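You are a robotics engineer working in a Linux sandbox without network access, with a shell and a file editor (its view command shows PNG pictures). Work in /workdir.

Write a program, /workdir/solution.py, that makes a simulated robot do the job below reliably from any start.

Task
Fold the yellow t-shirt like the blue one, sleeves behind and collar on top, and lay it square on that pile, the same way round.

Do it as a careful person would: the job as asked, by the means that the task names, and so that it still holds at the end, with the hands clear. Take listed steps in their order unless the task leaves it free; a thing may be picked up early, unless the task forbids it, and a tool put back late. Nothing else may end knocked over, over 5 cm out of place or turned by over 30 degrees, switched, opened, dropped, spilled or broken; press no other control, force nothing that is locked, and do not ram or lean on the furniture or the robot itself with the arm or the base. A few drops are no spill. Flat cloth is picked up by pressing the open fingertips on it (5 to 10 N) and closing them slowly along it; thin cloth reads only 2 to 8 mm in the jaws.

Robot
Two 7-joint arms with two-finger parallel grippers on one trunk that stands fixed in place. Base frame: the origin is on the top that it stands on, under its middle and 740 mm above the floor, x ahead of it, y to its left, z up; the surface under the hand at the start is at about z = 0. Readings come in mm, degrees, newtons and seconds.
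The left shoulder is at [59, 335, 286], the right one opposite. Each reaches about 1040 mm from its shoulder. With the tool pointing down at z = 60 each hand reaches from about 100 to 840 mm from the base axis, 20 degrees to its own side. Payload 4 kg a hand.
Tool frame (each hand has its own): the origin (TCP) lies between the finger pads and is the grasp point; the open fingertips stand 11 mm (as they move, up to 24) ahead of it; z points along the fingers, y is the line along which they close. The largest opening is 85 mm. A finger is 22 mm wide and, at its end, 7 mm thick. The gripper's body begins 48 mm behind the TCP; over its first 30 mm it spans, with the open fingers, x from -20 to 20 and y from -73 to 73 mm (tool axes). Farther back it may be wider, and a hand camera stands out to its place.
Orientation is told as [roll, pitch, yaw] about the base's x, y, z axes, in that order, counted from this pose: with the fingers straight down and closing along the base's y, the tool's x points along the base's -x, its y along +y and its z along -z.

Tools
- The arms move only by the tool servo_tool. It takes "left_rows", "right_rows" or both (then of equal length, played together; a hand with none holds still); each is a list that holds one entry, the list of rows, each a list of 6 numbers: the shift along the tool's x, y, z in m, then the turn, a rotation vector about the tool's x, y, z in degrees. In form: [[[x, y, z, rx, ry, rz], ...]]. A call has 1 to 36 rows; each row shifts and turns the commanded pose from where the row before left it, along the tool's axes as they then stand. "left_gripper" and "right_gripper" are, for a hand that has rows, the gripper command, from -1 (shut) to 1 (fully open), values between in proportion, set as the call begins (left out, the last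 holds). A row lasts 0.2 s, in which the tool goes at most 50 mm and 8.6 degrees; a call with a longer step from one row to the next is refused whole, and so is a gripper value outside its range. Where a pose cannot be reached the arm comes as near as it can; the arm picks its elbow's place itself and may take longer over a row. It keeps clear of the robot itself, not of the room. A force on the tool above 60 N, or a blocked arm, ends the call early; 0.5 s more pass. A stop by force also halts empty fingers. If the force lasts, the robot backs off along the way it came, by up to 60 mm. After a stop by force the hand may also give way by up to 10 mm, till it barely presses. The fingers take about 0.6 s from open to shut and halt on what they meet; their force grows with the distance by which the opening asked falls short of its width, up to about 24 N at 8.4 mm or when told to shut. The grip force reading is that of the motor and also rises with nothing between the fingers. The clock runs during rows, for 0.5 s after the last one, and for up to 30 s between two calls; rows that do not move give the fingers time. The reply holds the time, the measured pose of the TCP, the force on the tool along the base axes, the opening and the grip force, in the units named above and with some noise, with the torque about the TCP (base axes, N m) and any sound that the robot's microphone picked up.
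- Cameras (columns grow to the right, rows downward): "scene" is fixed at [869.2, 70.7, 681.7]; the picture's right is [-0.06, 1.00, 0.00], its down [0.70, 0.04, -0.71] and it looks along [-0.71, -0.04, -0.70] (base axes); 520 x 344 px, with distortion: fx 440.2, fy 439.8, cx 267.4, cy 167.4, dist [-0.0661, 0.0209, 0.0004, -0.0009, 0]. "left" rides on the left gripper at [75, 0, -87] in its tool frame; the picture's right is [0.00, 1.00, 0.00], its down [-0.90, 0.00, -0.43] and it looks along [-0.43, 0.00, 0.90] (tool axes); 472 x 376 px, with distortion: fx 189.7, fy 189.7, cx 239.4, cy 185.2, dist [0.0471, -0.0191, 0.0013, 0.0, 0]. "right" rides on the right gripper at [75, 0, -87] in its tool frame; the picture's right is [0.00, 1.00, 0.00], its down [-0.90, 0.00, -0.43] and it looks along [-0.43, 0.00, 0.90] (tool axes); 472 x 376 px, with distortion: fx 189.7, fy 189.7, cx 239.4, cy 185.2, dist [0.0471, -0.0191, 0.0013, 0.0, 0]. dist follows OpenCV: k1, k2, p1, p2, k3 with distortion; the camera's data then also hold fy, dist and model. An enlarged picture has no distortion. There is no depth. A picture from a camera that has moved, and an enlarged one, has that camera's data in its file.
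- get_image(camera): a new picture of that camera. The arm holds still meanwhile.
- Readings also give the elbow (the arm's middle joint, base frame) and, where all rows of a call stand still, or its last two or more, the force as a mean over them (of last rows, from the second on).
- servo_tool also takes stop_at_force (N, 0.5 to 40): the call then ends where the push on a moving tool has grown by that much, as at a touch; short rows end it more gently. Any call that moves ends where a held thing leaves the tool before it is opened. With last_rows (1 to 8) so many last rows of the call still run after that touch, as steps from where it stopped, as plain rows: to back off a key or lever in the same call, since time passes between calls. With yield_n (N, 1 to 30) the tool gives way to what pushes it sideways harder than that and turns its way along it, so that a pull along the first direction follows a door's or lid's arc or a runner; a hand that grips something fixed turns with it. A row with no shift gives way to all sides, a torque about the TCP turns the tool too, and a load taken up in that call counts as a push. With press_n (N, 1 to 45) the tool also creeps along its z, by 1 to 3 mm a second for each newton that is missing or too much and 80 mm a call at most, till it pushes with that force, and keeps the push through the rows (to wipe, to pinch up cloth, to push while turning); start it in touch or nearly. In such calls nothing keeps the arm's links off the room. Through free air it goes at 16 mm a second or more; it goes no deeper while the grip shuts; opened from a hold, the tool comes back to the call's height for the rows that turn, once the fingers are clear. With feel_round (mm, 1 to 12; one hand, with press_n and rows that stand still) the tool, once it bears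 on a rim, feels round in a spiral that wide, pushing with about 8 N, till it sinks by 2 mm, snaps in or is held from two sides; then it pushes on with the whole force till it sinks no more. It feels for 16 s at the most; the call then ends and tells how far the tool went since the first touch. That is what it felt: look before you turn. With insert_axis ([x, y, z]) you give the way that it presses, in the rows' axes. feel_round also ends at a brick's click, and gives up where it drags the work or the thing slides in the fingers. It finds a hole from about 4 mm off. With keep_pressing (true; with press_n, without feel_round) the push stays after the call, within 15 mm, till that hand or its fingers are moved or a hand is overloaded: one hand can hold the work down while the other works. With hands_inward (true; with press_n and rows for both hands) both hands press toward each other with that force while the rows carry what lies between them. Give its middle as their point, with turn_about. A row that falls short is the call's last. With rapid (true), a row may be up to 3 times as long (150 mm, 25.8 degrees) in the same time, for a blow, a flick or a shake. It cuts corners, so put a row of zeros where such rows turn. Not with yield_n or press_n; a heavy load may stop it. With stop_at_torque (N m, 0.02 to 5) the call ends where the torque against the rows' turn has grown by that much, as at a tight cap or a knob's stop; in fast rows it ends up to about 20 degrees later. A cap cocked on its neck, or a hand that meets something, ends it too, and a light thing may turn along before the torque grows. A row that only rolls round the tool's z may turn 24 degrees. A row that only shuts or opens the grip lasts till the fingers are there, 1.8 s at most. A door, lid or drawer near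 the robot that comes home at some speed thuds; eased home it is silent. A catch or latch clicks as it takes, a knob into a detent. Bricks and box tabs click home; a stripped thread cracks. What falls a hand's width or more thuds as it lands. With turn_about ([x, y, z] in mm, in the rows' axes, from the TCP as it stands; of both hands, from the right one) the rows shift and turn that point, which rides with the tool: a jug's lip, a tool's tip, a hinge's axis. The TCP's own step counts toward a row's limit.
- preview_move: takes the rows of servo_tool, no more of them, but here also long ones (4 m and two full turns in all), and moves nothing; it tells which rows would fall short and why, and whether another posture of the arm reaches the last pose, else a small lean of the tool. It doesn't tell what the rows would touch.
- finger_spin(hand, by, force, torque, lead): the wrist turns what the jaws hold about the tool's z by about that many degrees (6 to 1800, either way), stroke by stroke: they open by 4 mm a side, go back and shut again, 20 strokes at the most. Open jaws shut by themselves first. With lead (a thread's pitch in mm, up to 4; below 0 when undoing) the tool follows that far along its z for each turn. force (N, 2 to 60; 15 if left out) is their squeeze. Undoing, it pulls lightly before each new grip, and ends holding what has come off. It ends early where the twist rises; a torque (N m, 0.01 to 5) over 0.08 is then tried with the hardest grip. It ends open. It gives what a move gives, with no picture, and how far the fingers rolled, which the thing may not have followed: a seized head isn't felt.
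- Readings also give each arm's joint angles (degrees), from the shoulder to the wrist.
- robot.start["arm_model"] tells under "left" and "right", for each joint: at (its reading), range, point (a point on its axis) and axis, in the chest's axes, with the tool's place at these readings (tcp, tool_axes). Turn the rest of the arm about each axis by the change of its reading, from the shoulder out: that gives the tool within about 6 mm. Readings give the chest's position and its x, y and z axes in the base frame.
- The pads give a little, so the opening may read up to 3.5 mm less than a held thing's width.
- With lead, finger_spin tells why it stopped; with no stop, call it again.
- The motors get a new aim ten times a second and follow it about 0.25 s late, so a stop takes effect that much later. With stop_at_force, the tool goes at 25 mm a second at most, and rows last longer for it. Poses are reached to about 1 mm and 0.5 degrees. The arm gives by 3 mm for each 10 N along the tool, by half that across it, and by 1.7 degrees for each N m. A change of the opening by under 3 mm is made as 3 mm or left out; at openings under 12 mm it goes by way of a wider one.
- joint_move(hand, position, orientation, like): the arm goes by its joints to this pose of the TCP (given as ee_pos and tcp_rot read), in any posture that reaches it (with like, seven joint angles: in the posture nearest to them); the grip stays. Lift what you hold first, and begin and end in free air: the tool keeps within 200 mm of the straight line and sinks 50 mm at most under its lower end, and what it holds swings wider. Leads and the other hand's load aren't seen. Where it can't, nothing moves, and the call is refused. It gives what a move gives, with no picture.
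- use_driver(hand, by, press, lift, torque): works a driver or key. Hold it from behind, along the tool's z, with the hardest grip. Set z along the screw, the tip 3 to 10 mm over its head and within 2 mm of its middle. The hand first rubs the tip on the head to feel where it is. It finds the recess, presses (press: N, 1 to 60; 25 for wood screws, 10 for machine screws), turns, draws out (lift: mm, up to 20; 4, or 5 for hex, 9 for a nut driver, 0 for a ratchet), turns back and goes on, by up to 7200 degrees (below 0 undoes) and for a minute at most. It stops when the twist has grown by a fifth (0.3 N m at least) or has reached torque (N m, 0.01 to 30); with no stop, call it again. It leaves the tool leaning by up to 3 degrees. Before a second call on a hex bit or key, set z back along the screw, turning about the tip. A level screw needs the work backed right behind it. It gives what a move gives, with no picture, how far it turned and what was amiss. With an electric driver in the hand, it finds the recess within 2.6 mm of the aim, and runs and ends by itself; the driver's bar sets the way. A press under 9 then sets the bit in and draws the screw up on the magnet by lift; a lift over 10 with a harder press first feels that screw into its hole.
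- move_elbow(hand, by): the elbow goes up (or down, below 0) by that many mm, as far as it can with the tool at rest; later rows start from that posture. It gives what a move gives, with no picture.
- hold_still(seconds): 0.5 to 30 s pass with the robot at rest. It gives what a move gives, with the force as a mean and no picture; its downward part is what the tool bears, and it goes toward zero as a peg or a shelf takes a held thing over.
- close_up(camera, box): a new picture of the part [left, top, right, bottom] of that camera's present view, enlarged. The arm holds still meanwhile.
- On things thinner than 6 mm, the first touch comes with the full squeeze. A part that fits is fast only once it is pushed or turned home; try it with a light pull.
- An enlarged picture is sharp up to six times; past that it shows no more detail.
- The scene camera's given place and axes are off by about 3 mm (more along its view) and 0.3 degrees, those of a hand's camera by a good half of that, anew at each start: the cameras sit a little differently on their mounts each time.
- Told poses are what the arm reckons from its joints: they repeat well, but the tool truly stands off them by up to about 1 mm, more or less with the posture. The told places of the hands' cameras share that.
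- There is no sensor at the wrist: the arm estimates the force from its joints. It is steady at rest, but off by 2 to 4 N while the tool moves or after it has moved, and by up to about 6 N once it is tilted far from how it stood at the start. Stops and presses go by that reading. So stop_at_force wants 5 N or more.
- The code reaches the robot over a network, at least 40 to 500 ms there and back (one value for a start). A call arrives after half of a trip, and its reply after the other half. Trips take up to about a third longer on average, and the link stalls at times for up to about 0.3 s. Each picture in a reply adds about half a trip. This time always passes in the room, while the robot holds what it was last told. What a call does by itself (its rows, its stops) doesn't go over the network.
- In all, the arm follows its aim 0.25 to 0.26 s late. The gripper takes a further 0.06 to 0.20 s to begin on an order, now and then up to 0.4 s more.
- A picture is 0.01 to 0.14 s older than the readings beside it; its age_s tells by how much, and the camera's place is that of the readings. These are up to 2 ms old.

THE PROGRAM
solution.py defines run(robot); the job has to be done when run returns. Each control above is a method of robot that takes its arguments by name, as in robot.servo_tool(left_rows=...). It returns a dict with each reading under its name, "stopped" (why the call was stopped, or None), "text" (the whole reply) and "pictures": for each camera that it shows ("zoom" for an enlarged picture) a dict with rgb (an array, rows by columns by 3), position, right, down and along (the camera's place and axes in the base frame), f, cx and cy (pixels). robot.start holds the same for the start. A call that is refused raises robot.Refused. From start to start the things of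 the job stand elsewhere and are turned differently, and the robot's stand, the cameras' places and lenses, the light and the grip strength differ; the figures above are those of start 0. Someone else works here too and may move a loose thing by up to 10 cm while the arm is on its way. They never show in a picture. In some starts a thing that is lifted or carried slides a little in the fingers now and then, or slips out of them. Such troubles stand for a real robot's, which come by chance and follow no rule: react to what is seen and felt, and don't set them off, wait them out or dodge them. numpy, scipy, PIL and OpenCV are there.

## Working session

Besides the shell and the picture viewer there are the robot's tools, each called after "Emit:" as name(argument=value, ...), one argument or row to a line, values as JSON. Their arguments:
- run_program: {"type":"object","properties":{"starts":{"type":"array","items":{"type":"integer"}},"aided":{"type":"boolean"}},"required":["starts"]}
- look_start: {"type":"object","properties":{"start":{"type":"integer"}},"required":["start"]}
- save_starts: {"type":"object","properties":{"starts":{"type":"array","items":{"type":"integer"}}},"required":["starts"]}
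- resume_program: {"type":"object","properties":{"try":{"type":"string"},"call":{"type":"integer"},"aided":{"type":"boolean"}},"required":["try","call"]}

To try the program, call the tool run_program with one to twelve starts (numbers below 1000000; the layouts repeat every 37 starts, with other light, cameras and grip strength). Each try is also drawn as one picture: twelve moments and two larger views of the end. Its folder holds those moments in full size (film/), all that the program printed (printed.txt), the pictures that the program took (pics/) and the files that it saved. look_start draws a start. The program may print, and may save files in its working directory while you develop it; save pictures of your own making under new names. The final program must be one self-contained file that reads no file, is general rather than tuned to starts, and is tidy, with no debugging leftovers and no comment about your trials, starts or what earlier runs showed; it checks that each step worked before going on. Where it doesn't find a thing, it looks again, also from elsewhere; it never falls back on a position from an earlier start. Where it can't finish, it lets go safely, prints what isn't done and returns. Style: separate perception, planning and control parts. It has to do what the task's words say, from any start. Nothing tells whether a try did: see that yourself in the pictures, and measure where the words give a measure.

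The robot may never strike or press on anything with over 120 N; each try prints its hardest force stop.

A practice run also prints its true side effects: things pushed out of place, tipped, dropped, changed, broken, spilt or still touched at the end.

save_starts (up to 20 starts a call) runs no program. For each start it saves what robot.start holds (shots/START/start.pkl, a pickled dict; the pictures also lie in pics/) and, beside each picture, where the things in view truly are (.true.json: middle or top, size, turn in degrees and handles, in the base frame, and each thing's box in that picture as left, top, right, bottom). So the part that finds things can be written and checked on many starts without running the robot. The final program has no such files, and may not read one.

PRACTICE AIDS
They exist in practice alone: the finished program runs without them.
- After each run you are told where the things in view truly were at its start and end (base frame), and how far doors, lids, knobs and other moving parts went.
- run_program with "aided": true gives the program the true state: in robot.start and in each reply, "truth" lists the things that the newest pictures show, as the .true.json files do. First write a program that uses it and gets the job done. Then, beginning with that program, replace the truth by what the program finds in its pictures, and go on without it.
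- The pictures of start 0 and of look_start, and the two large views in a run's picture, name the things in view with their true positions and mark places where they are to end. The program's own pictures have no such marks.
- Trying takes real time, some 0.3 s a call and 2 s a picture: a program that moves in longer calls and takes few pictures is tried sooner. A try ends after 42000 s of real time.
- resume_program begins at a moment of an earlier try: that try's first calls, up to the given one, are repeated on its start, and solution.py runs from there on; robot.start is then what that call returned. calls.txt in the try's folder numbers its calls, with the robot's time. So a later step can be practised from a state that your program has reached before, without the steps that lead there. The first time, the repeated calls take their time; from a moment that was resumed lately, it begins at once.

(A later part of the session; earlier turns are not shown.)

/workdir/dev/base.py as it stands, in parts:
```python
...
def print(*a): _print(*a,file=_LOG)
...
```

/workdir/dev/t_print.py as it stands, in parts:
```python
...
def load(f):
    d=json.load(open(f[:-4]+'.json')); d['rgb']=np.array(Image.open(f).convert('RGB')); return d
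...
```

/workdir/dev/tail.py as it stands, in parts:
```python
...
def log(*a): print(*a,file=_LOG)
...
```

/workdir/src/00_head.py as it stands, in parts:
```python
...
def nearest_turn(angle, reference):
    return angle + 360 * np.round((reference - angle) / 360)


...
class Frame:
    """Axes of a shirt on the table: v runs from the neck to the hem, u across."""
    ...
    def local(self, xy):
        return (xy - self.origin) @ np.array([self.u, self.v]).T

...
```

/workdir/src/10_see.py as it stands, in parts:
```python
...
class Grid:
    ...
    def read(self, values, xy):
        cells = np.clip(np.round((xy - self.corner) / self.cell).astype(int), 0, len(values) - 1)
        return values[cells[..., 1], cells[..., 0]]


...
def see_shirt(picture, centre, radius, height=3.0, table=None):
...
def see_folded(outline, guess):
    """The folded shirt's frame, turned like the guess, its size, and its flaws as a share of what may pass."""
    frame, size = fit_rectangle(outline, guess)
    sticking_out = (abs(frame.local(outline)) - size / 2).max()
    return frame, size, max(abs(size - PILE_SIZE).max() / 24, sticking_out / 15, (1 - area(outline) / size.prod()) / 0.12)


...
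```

```bash
cd /workdir && python3 dev/lays.py 035 && cp tmp/a.png tmp/b.png && python3 dev/sum.py 035; grep -h CARRY runs/035_start*/log.txt | tr '\n' ' '; grep -h HEMLAY runs/035_start*/log.txt | awk '{printf "%s:%s ",$5,$NF}'
```

```text
2258 L1 SHsssshFF flaws 0.80 0.75 0.40 | 186x221 f0.41 191x222 f0.43 (9.9,-1.2) -1.0 ['1514']
2259 L2 SHHsssshFF flaws 0.52 0.41 0.44 | 181x218 f0.52 183x223 f0.38 (6.1,6.4) 2.3 ['1720']
2268 L11 SHHsssshFF flaws 0.71 0.52 0.49 | 185x217 f0.50 178x222 f0.47 (-5.8,-2.4) 1.5 ['1545']
2269 L12 SHHsssshFF flaws 0.46 0.58 0.60 | 173x220 f0.67 183x229 f0.36 (-1.7,-1.) 3.7 ['1664']
2270 L13 SHHsssshFF flaws 0.89 0.88 0.63 | 189x208 f0.88 194x222 f0.46 (0.8,6.7) 1.0 ['1654']
2271 L14 SHsssshFFPSSSSH flaws 0.56 0.59 0.68 | 172x219 f0.72 164x219 f1.06 (-2.1,2.7) 1.3 ['2358']
2272 L15 SHsssshFF flaws 0.98 0.80 0.58 | 177x221 f0.51 192x231 f0.65 (2.9,5.6) 7.5 ['1479']
2276 L19 SHsssshFF flaws 0.70 0.50 0.46 | 180x217 f0.52 177x227 f0.49 (-12.2,-0.4) 0.4 ['1614']
2279 L22 SHHsssshFF flaws 0.59 0.50 0.40 | 179x224 f0.43 189x233 f0.88 (-2.8,0.6) -0.1 ['1415']
2285 L28 SPSHsssshFF flaws 0.46 0.45 0.46 | 181x226 f0.46 212x231 f1.05 (-6.7,-4.1) -6.3 ['1981']
2289 L32 SHHsssshFF flaws 0.50 0.35 0.40 | 187x227 f0.42 194x245 f0.65 (-3.5,-1.9) 1.1 ['1483']
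2291 L34 SHssssmshFF flaws 0.76 0.79 0.36 | 183x224 f0.49 190x238 f0.75 (5.,-1.5) -1.1 ['1549']
  CARRY [[0, -4], [0, -45]]   CARRY [[0, -45], [0, -45]]   CARRY [[-35, -45], [-34, -38]]   CARRY [[0, -5], [0, -31]]   CARRY [[0, -19], [-1, -44]]   CARRY [[0, -20], [11, 25]]   CARRY [[0, -8], [0, -45]]   CARRY [[0, -21], [0, -45]]   CARRY [[0, -44], [0, -38]]   CARRY [[0, -45], [0, -35]]   CARRY [[0, -2], [0, -43]]   CARRY [[0, -45], [0, -41]] False:375 True:-174 False:376 False:376 False:375 True:-174 False:376 True:183 False:376 False:376 False:376 False:376 False:376 True:-174 False:375 False:376 True:-104 False:376 True:-173 
```

View /workdir/tmp/a.png

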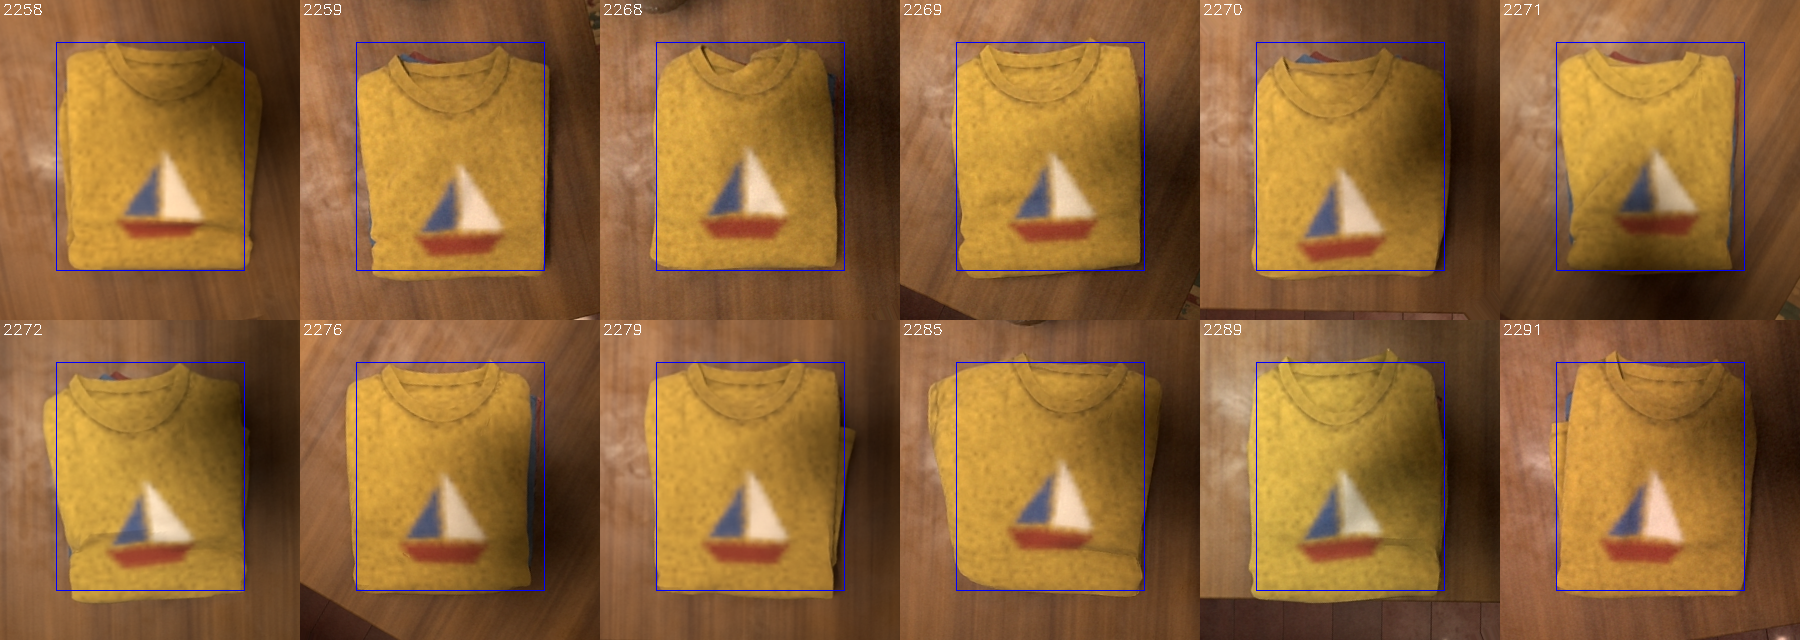

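View /workdir/tmp/b.png

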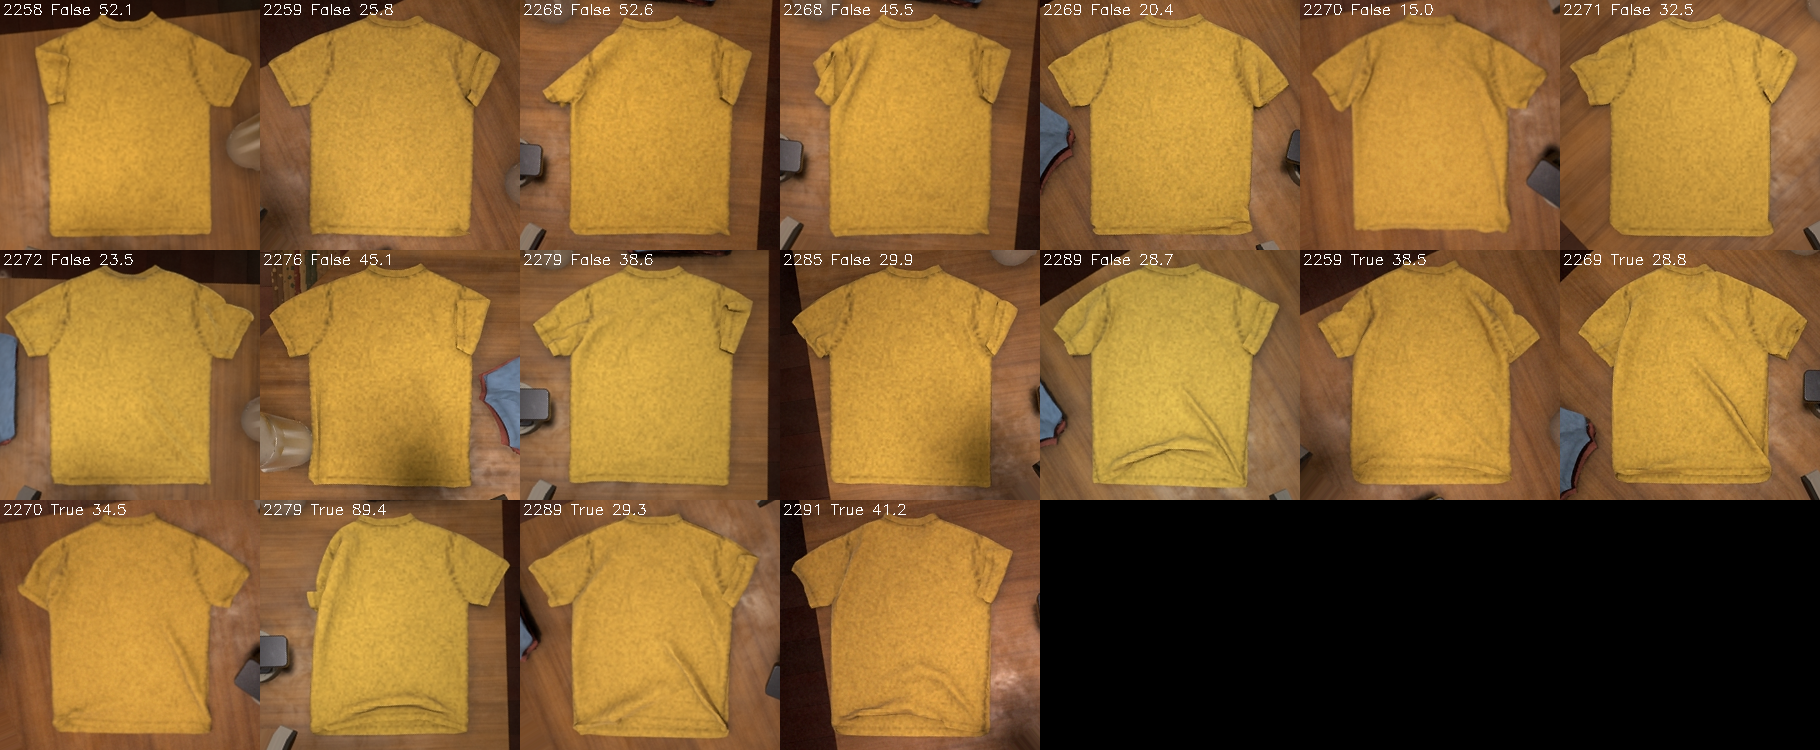

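```bash
cd /workdir && grep -n 'FOLDED' -A14 runs/035_start2285/log.txt | grep -v ' pic ' | cut -c1-210 | head -34; tail -12 runs/035_start2285/log.txt | cut -c1-230;  for d in runs/03[345]_start*; do grep -A14 -m1 FOLDED $d/log.txt | grep 'servo' | sed -n 3p | sed -E 's/.* w(\S+) g(\S+) .* w(\S+) g(\S+).*/\1,\3/' | tr '\n' ' '; done;  python3 dev/shakes.py tmp/a.png 8 2.6 runs/035_start2285:1-10 runs/035_start2271:2-14
```

```text
141:  FOLDED (283,-172,80.0) [181. 226.] flaw 0.46 rel [  1.  127.6]
142-== take cost 0.7 {'left': [362, -90, 3, -10, -10, 2], 'right': [237, -68, 3, -10, 10, -2]}
143-  CARRY [[0, -45], [0, -35]]
144-# 111 joint 4s t 295.5  r[227, -67, 194] F[-0.1, -0.4, 0.7] w28.1 g0
145-# 112 joint 4s t 301.7  l[372, -92, 194] F[-0.7, 0.6, -1.0] w28.1 g0
148-# 115 servo 5s t 303.8  l[365, -91, 57] F[-1.2, 0.4, 0.0] w47.9 g0 r[232, -67, 57] F[0.0, 0.0, -1.1] w47.9 g0
149-# 116 servo 12s t 305.2  l[365, -92, 30] F[-3.0, 0.9, 7.6] w48.2 g1 r[233, -69, 30] F[-0.4, -2.6, 10.9] w49.3 g3
150-# 117 servo 50s t 308.7  l[365, -93, 33] F[-1.1, -2.9, 8.2] w6.8 g34 r[232, -67, 34] F[-0.1, -2.2, 13.1] w3.6 g34
151-# 118 servo 22s t 310.6  l[365, -90, 36] F[-0.8, 0.3, 1.8] w47.5 g0 r[232, -67, 36] F[0.4, -0.6, 1.0] w47.9 g0
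152-# 119 servo 7s t 311.5  l[365, -91, 57] F[0.6, -1.5, 0.3] w47.5 g0 r[233, -67, 57] F[-0.6, -0.5, -0.1] w47.9 g0
153-# 120 servo 11s t 312.8  l[365, -92, 29] F[-1.5, -1.0, 6.4] w48.2 g1 r[233, -68, 29] F[-0.6, -2.1, 12.4] w49.3 g3
154-# 121 servo 36s t 315.0  l[365, -93, 33] F[-0.3, -4.3, 9.6] w7.6 g20 r[232, -68, 33] F[-2.9, -2.3, 14.6] w3.6 g34
155-# 122 servo 98s t 323.2  l[317, 441, 148] F[-0.1, -2.9, 1.1] w7.2 g18 r[326, 294, 148] F[-0.8, 1.7, -1.0] w3.2 g34
--
162:  FOLDED (277,360,-3.5) [212. 231.] flaw 1.05 rel [-6.7 -4.1]
163-# 129 joint 1s t 339.2  l[215, 358, 399] F[-0.1, -1.4, -0.2] w28.1 g0
165-  PILE None
166-  REFUSED joint_move left it found no way there; nothing moved
167-# 132 joint 1s t 342.7  l[380, 521, 324] F[0.0, -2.3, 1.3] w28.1 g0
168-  REFUSED joint_move left it found no way there; nothing moved
169-  REFUSED joint_move left it found no way there; nothing moved
170-END real 1981 s
# 126 joint 2s t 337.6  r[380, -520, 323] F[0.2, -0.3, -0.7] w28.4 g0
# 127 pic left {'top_z': 81.0, 'lies_open': 0.33, 'own_corners': [[226.0, 249.0, 23.0], [224.0, 409.0, 52.0], [245.0, 362.0, 49.0], [189.0, 324.0, 51.0]], 'neck': [157.0, 386.0, 36.0]} ([277.0, 368.0, 31.0], 91.0)
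  SHIRT k09 (46183, True, 582, 0)
  FOLDED (277,360,-3.5) [212. 231.] flaw 1.05 rel [-6.7 -4.1]
# 129 joint 1s t 339.2  l[215, 358, 399] F[-0.1, -1.4, -0.2] w28.1 g0
# 130 pic left {'top_z': 81.0, 'lies_open': 0.33, 'own_corners': [[226.0, 249.0, 23.0], [224.0, 409.0, 52.0], [245.0, 362.0, 49.0], [189.0, 324.0, 51.0]], 'neck': [157.0, 386.0, 36.0]} ([277.0, 368.0, 31.0], 91.0)
  PILE None
  REFUSED joint_move left it found no way there; nothing moved
# 132 joint 1s t 342.7  l[380, 521, 324] F[0.0, -2.3, 1.3] w28.1 g0
  REFUSED joint_move left it found no way there; nothing moved
  REFUSED joint_move left it found no way there; nothing moved
END real 1981 s
8.3,7.9 7.3,6.3 8.4,6.8 6.7,7.6 8.9,8.2 7.8,5.9 8.5,8.2 7.4,7.4 7.2,8.4 8.0,8.0 8.8,9.1 8.8,8.0 6.7,8.3 8.0,7.7 9.1,8.3 8.5,8.9 6.7,8.1 7.6,6.8 8.4,8.0 8.2,7.1 7.1,7.6 7.2,7.5 7.5,7.5 7.5,7.5 6.9,8.4 6.8,7.2 7.2,8.4 8.0,8.8 8.4,7.9 8.8,7.2 7.1,8.5 7.7,7.9 6.8,3.6 7.1,7.1 6.6,6.2 
```

View /workdir/tmp/a.png

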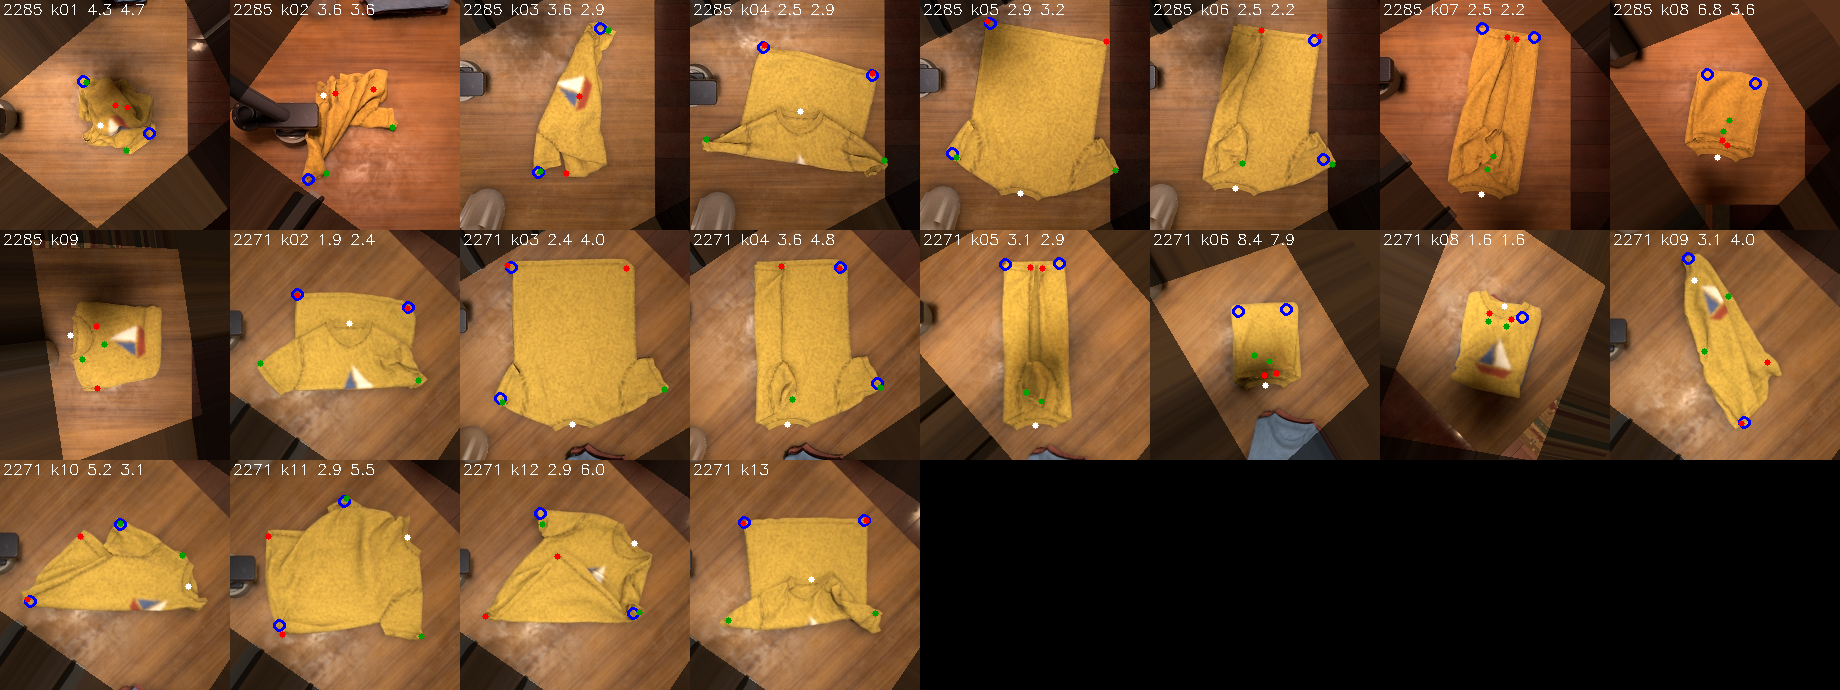

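```bash
cd /workdir && cat > tmp/q.py <<'EOF'
import sys,re,glob,pickle,numpy as np,cv2
exec(open('src/00_head.py').read()+open('src/10_see.py').read())
d='runs/035_start2271'
k=pickle.load(open(d+'/k07_look.pkl','rb'))
for t in k['truth']: print(t)
k=pickle.load(open('runs/035_start2259/k08_look.pkl','rb'))
for t in k['truth']: print(t)
EOF
python3 tmp/q.py | cut -c1-700; cat dev/creases.py | head -30
```

```text
{'name': 'yellow t-shirt', 'centre': [367.0, -465.0, 58.0], 'corners': [[306.0, -340.0, 46.0], [269.0, -534.0, 62.0], [422.0, -580.0, 59.0], [470.0, -372.0, 48.0]], 'top_z': 87.0, 'own_corners': [[351.0, -380.0, 51.0], [409.0, -394.0, 49.0], [349.0, -400.0, 50.0], [397.0, -412.0, 72.0]], 'lies_open': 0.25, 'neck': [390.0, -360.0, 45.0]}
{'name': 'folded blue t-shirt', 'centre': [372.0, -454.0, 31.0], 'size': [189.0, 229.0, 21.0], 'yaw': -16.0, 'tilt': 0, 'foot_top_z': [21.0, 42.0]}
{'name': 'folded red t-shirt', 'centre': [384.0, -449.0, 10.0], 'size': [189.0, 229.0, 21.0], 'yaw': -18.0, 'tilt': 0, 'foot_top_z': [-2.0, 22.0]}
{'name': 'yellow t-shirt', 'centre': [305.0, 306.0, 55.0], 'corners': [[379.0, 206.0, 59.0], [420.0, 366.0, 61.0], [219.0, 427.0, 47.0], [183.0, 240.0, 51.0]], 'top_z': 79.0, 'own_corners': [[223.0, 315.0, 54.0], [225.0, 360.0, 46.0], [246.0, 276.0, 58.0], [260.0, 348.0, 59.0]], 'lies_open': 0.27, 'neck': [190.0, 329.0, 43.0]}
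{'name': 'folded blue t-shirt', 'centre': [285.0, 308.0, 31.0], 'size': [189.0, 229.0, 21.0], 'yaw': 75.0, 'tilt': 0, 'foot_top_z': [21.0, 42.0]}
{'name': 'folded red t-shirt', 'centre': [278.0, 319.0, 10.0], 'size': [189.0, 229.0, 21.0], 'yaw': 72.0, 'tilt': 0, 'foot_top_z': [-2.0, 22.0]}
"""creases.py RUNS: pinch points and the strip's half widths measured from the neck's middle"""
import sys,re,glob,pickle,numpy as np,cv2
exec(open('src/00_head.py').read()+open('src/10_see.py').read())
tiles=[]; VS=(40,80,120,170,220,320,420); rows=[]
for d in sorted(sum((glob.glob('runs/%s_start*'%a) for a in sys.argv[1:]),[])):
    L=open(d+'/log.txt').read().splitlines(); pin=[]; looks=[]
    for l in L:
        m=re.match(r'  SHIRT (k\d+)',l)
        if m: k=m[1]
        m=re.match(r'  MATCH \(([^)]*)\)',l)
        if m: a=[float(x) for x in m[1].split(',')]; fr=Frame(np.array(a[:2]),a[2])
        if l.startswith('  SIDE'): last=eval(l[7:]); lk=(k,fr); kind='s'
        if l.startswith('== SPREAD') or l.startswith('== HEM'): kind=''; pin=[]; looks=[]
        if l.startswith('== take') and kind=='s':
            if not looks or looks[-1][0]!=lk[0]: pin.append(last); looks.append(lk)
        if l.startswith('  STRIP'): looks.append((k,fr)); break
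    else: continue
    pin=pin[-2:]; looks=looks[-3:]
    O=[]; ims=[]
    for k,fr in looks:
        K=pickle.load(open('%s/%s_look.pkl'%(d,k),'rb')); O.append(fr.local(see_shirt(K['p'],K['c'],K['r'],K['h'],K['table']).outline))
        g=Grid((0,0),1,1); uu,vv=np.meshgrid(np.arange(-120,120,1.),np.arange(-10,230,1.)); g.points=fr.world(np.stack([uu,vv],-1)); rgb,_=g.sample(K['p'],6)
    im=np.ascontiguousarray(np.clip(rgb*215/np.percentile(rgb,98),0,255).astype('u1')[...,::-1]); cv2.putText(im,d[-4:],(2,14),0,.5,(255,255,255)); tiles.append(im)
    def edge(o,s,v): return (o[abs(o[:,1]-v)<4,0]*s).max()
    o=O[1]; p=np.polyfit([220,260,300,340,380,420],[edge(o,-1,v) for v in (220,260,300,340,380,420)],1)
    o0=O[0]; w0=np.mean([edge(o0,1,v)+edge(o0,-1,v) for v in (220,300,400)])
    c1=np.array([edge(o,1,v)+np.polyval(p,v)-w0/2 for v in VS]); W=np.array([edge(O[2],1,v)+edge(O[2],-1,v) for v in VS])
    print(d[-4:],'w0 %.0f'%w0,np.array(pin[0],int).ravel(),c1.round().astype(int),np.array(pin[1],int).ravel(),(W-c1).round().astype(int),'W',W.round().astype(int)); rows.append(W)
print('mean',np.mean(rows,0).round(),'sd',np.std(rows,0).round(1),'plan',2*crease(np.array(VS)).round())
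n=min(len(tiles),8)
```

```bash
cd /workdir && cat > dev/hems.py <<'EOF'
"""hems.py RUNS: hem corners (truth) before and after the carry"""
import sys,re,glob,pickle,numpy as np,cv2
exec(open('src/00_head.py').read()+open('src/10_see.py').read())
for d in sorted(sum((glob.glob('runs/%s_start*'%a) for a in sys.argv[1:]),[])):
    L=open(d+'/log.txt').read(); F=list(re.finditer(r'SHIRT (k\d+)[^\n]*\n  FOLDED \((.*?)\) \[(.*?)\]',L))
    if len(F)<2: continue
    out=[]
    for m in F[:2]:
        a=[float(x) for x in m[2].split(',')]; fr=Frame(np.array(a[:2]),a[2]); K=pickle.load(open('%s/%s_look.pkl'%(d,m[1]),'rb'))
        y=[t for t in K['truth'] if 'yellow' in t['name']][0]; c=fr.local(np.array(y['own_corners'])[:,:2]); c[:,0]*=1 if K['h']<40 else -1
        o=see_shirt(K['p'],K['c'],K['r'],K['h'],K['table']).outline; _,size,_=see_folded(o,fr)
        out.append((fr.angle,c,size,(abs(fr.local(o))-size/2).max(),np.ptp(fr.local(o),axis=0)))
    T=re.findall(r'servo \S+ t (\S+)',L[F[0].end():F[1].start()])
    print(d[-4:],'turn %4.0f'%nearest_turn(out[1][0]-out[0][0]-180,0),'t %.1f'%(float(T[-2])-float(T[-3])),'hem u',*[o[1][:2,0].round().astype(int) for o in out],'v',out[1][1][:2,1].round().astype(int),'sleeve u',*[o[1][2:,0].round().astype(int) for o in out],'w %.0f>%.0f'%(out[0][2][0],out[1][2][0]),'out %.0f'%out[1][3],'box',out[1][4].round().astype(int))
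EOF
python3 dev/hems.py 033 034 035 | sed 's/\[ */[/g; s/  */ /g'
```

```text
2184 turn -1 t 7.2 hem u [18 -33] [15 -40] v [-73 -81] sleeve u [-28 -32] [-23 -25] w 176>178 out 7 box [189 227]
2190 turn 16 t 7.2 hem u [-15 -44] [15 -62] v [-81 -61] sleeve u [1 -8] [-7 -18] w 183>182 out 10 box [198 234]
2196 turn 40 t 6.6 hem u [-18 -13] [15 -44] v [-60 -48] sleeve u [14 -4] [15 -2] w 188>188 out 4 box [193 246]
2198 turn 6 t 7.0 hem u [41 -46] [60 -49] v [-64 -66] sleeve u [-21 -12] [-14 -9] w 184>185 out 10 box [198 240]
2200 turn 80 t 0.9 hem u [7 -28] [39 -33] v [-63 -76] sleeve u [18 -27] [27 -29] w 178>182 out 7 box [192 232]
2202 turn -62 t 7.7 hem u [10 -46] [36 -45] v [-82 -70] sleeve u [33 -49] [28 -48] w 184>186 out 5 box [193 235]
2205 turn 32 t 1.2 hem u [9 -32] [19 -44] v [-87 -81] sleeve u [31 -16] [34 -18] w 176>177 out 8 box [189 228]
2207 turn 122 t 0.8 hem u [-1 -16] [30 -50] v [-68 -59] sleeve u [-11 4] [-9 1] w 190>189 out 4 box [195 237]
2214 turn -8 t 7.0 hem u [8 -14] [38 -44] v [-75 -73] sleeve u [32 -18] [39 -28] w 174>180 out 9 box [192 232]
2215 turn 29 t 6.9 hem u [29 -24] [35 -70] v [-72 -62] sleeve u [9 -16] [2 -18] w 195>209 out 5 box [216 235]
2216 turn 104 t 1.2 hem u [16 -26] [31 -46] v [-76 -67] sleeve u [28 -39] [25 -47] w 184>184 out 5 box [192 234]
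2219 turn -78 t 7.7 hem u [-1 -39] [20 -17] v [-86 -83] sleeve u [12 18] [17 20] w 179>182 out 5 box [190 220]
2220 turn -21 t 7.2 hem u [9 -45] [35 -35] v [-75 -67] sleeve u [0 -27] [0 -31] w 188>185 out 6 box [197 229]
2223 turn 74 t 1.2 hem u [22 -27] [44 -33] v [-73 -66] sleeve u [-34 -41] [-13 -26] w 184>192 out 7 box [203 234]
2225 turn -29 t 7.4 hem u [16 -33] [33 -22] v [-67 -66] sleeve u [38 -41] [39 -35] w 182>184 out 3 box [189 226]
2231 turn -96 t 1.4 hem u [23 -48] [59 -37] v [-63 -63] sleeve u [-4 2] [6 12] w 179>185 out 11 box [199 234]
2232 turn 55 t 7.1 hem u [5 -18] [52 -40] v [-78 -71] sleeve u [36 95] [39 106] w 181>189 out 15 box [207 235]
2233 turn 14 t 7.3 hem u [12 -9] [42 -27] v [-64 -75] sleeve u [26 1] [34 7] w 188>193 out 5 box [200 235]
2234 turn -14 t 6.2 hem u [31 -30] [13 -50] v [-92 -84] sleeve u [40 -50] [34 -63] w 176>175 out 6 box [185 219]
2236 turn -121 t 8.1 hem u [25 -16] [34 -60] v [-72 -68] sleeve u [21 -14] [6 -22] w 181>193 out 6 box [204 231]
2239 turn -74 t 7.5 hem u [16 -5] [29 -33] v [-86 -78] sleeve u [14 88] [8 86] w 172>174 out 11 box [190 232]
2241 turn 22 t 6.9 hem u [7 -46] [26 -34] v [-76 -79] sleeve u [45 -50] [32 -49] w 174>182 out 7 box [191 234]
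2252 turn 28 t 7.0 hem u [-2 -34] [29 -60] v [-59 -67] sleeve u [30 -6] [27 -18] w 186>197 out 3 box [203 231]
2258 turn -9 t 7.3 hem u [14 -27] [55 -44] v [-69 -70] sleeve u [-38 -39] [-30 -36] w 186>191 out 6 box [203 228]
2259 turn 14 t 8.4 hem u [-1 -47] [13 -32] v [-76 -83] sleeve u [47 -14] [46 -27] w 181>183 out 6 box [194 230]
2268 turn -96 t 1.0 hem u [13 -41] [21 -34] v [-58 -70] sleeve u [-2 7] [3 4] w 185>178 out 7 box [188 227]
2269 turn 56 t 7.2 hem u [6 -23] [24 -40] v [-55 -67] sleeve u [32 -34] [38 -37] w 173>183 out 5 box [191 233]
2270 turn 9 t 6.9 hem u [12 -48] [20 -53] v [-86 -82] sleeve u [19 -30] [17 -40] w 189>194 out 6 box [202 229]
2271 turn -16 t 6.1 hem u [8 -24] [35 -25] v [-73 -73] sleeve u [32 -7] [32 -17] w 172>164 out 6 box [175 225]
2272 turn 5 t 6.8 hem u [20 -50] [26 -61] v [-83 -61] sleeve u [49 -50] [40 -45] w 177>192 out 6 box [204 236]
2276 turn -60 t 7.5 hem u [21 -12] [34 -49] v [-62 -80] sleeve u [40 6] [33 -6] w 180>177 out 5 box [185 232]
2279 turn -89 t 0.7 hem u [10 -41] [47 -48] v [-70 -62] sleeve u [-10 -2] [-17 2] w 179>189 out 13 box [210 239]
2285 turn 96 t 1.6 hem u [-4 -20] [114 -46] v [-44 -56] sleeve u [-13 -4] [0 41] w 181>212 out 16 box [231 237]
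2289 turn 35 t 7.2 hem u [15 -37] [72 -66] v [-55 -27] sleeve u [21 -8] [7 -22] w 187>194 out 5 box [201 250]
2291 turn 90 t 1.2 hem u [8 -37] [58 -57] v [-63 -60] sleeve u [-27 6] [-28 1] w 183>190 out 12 box [207 245]
```

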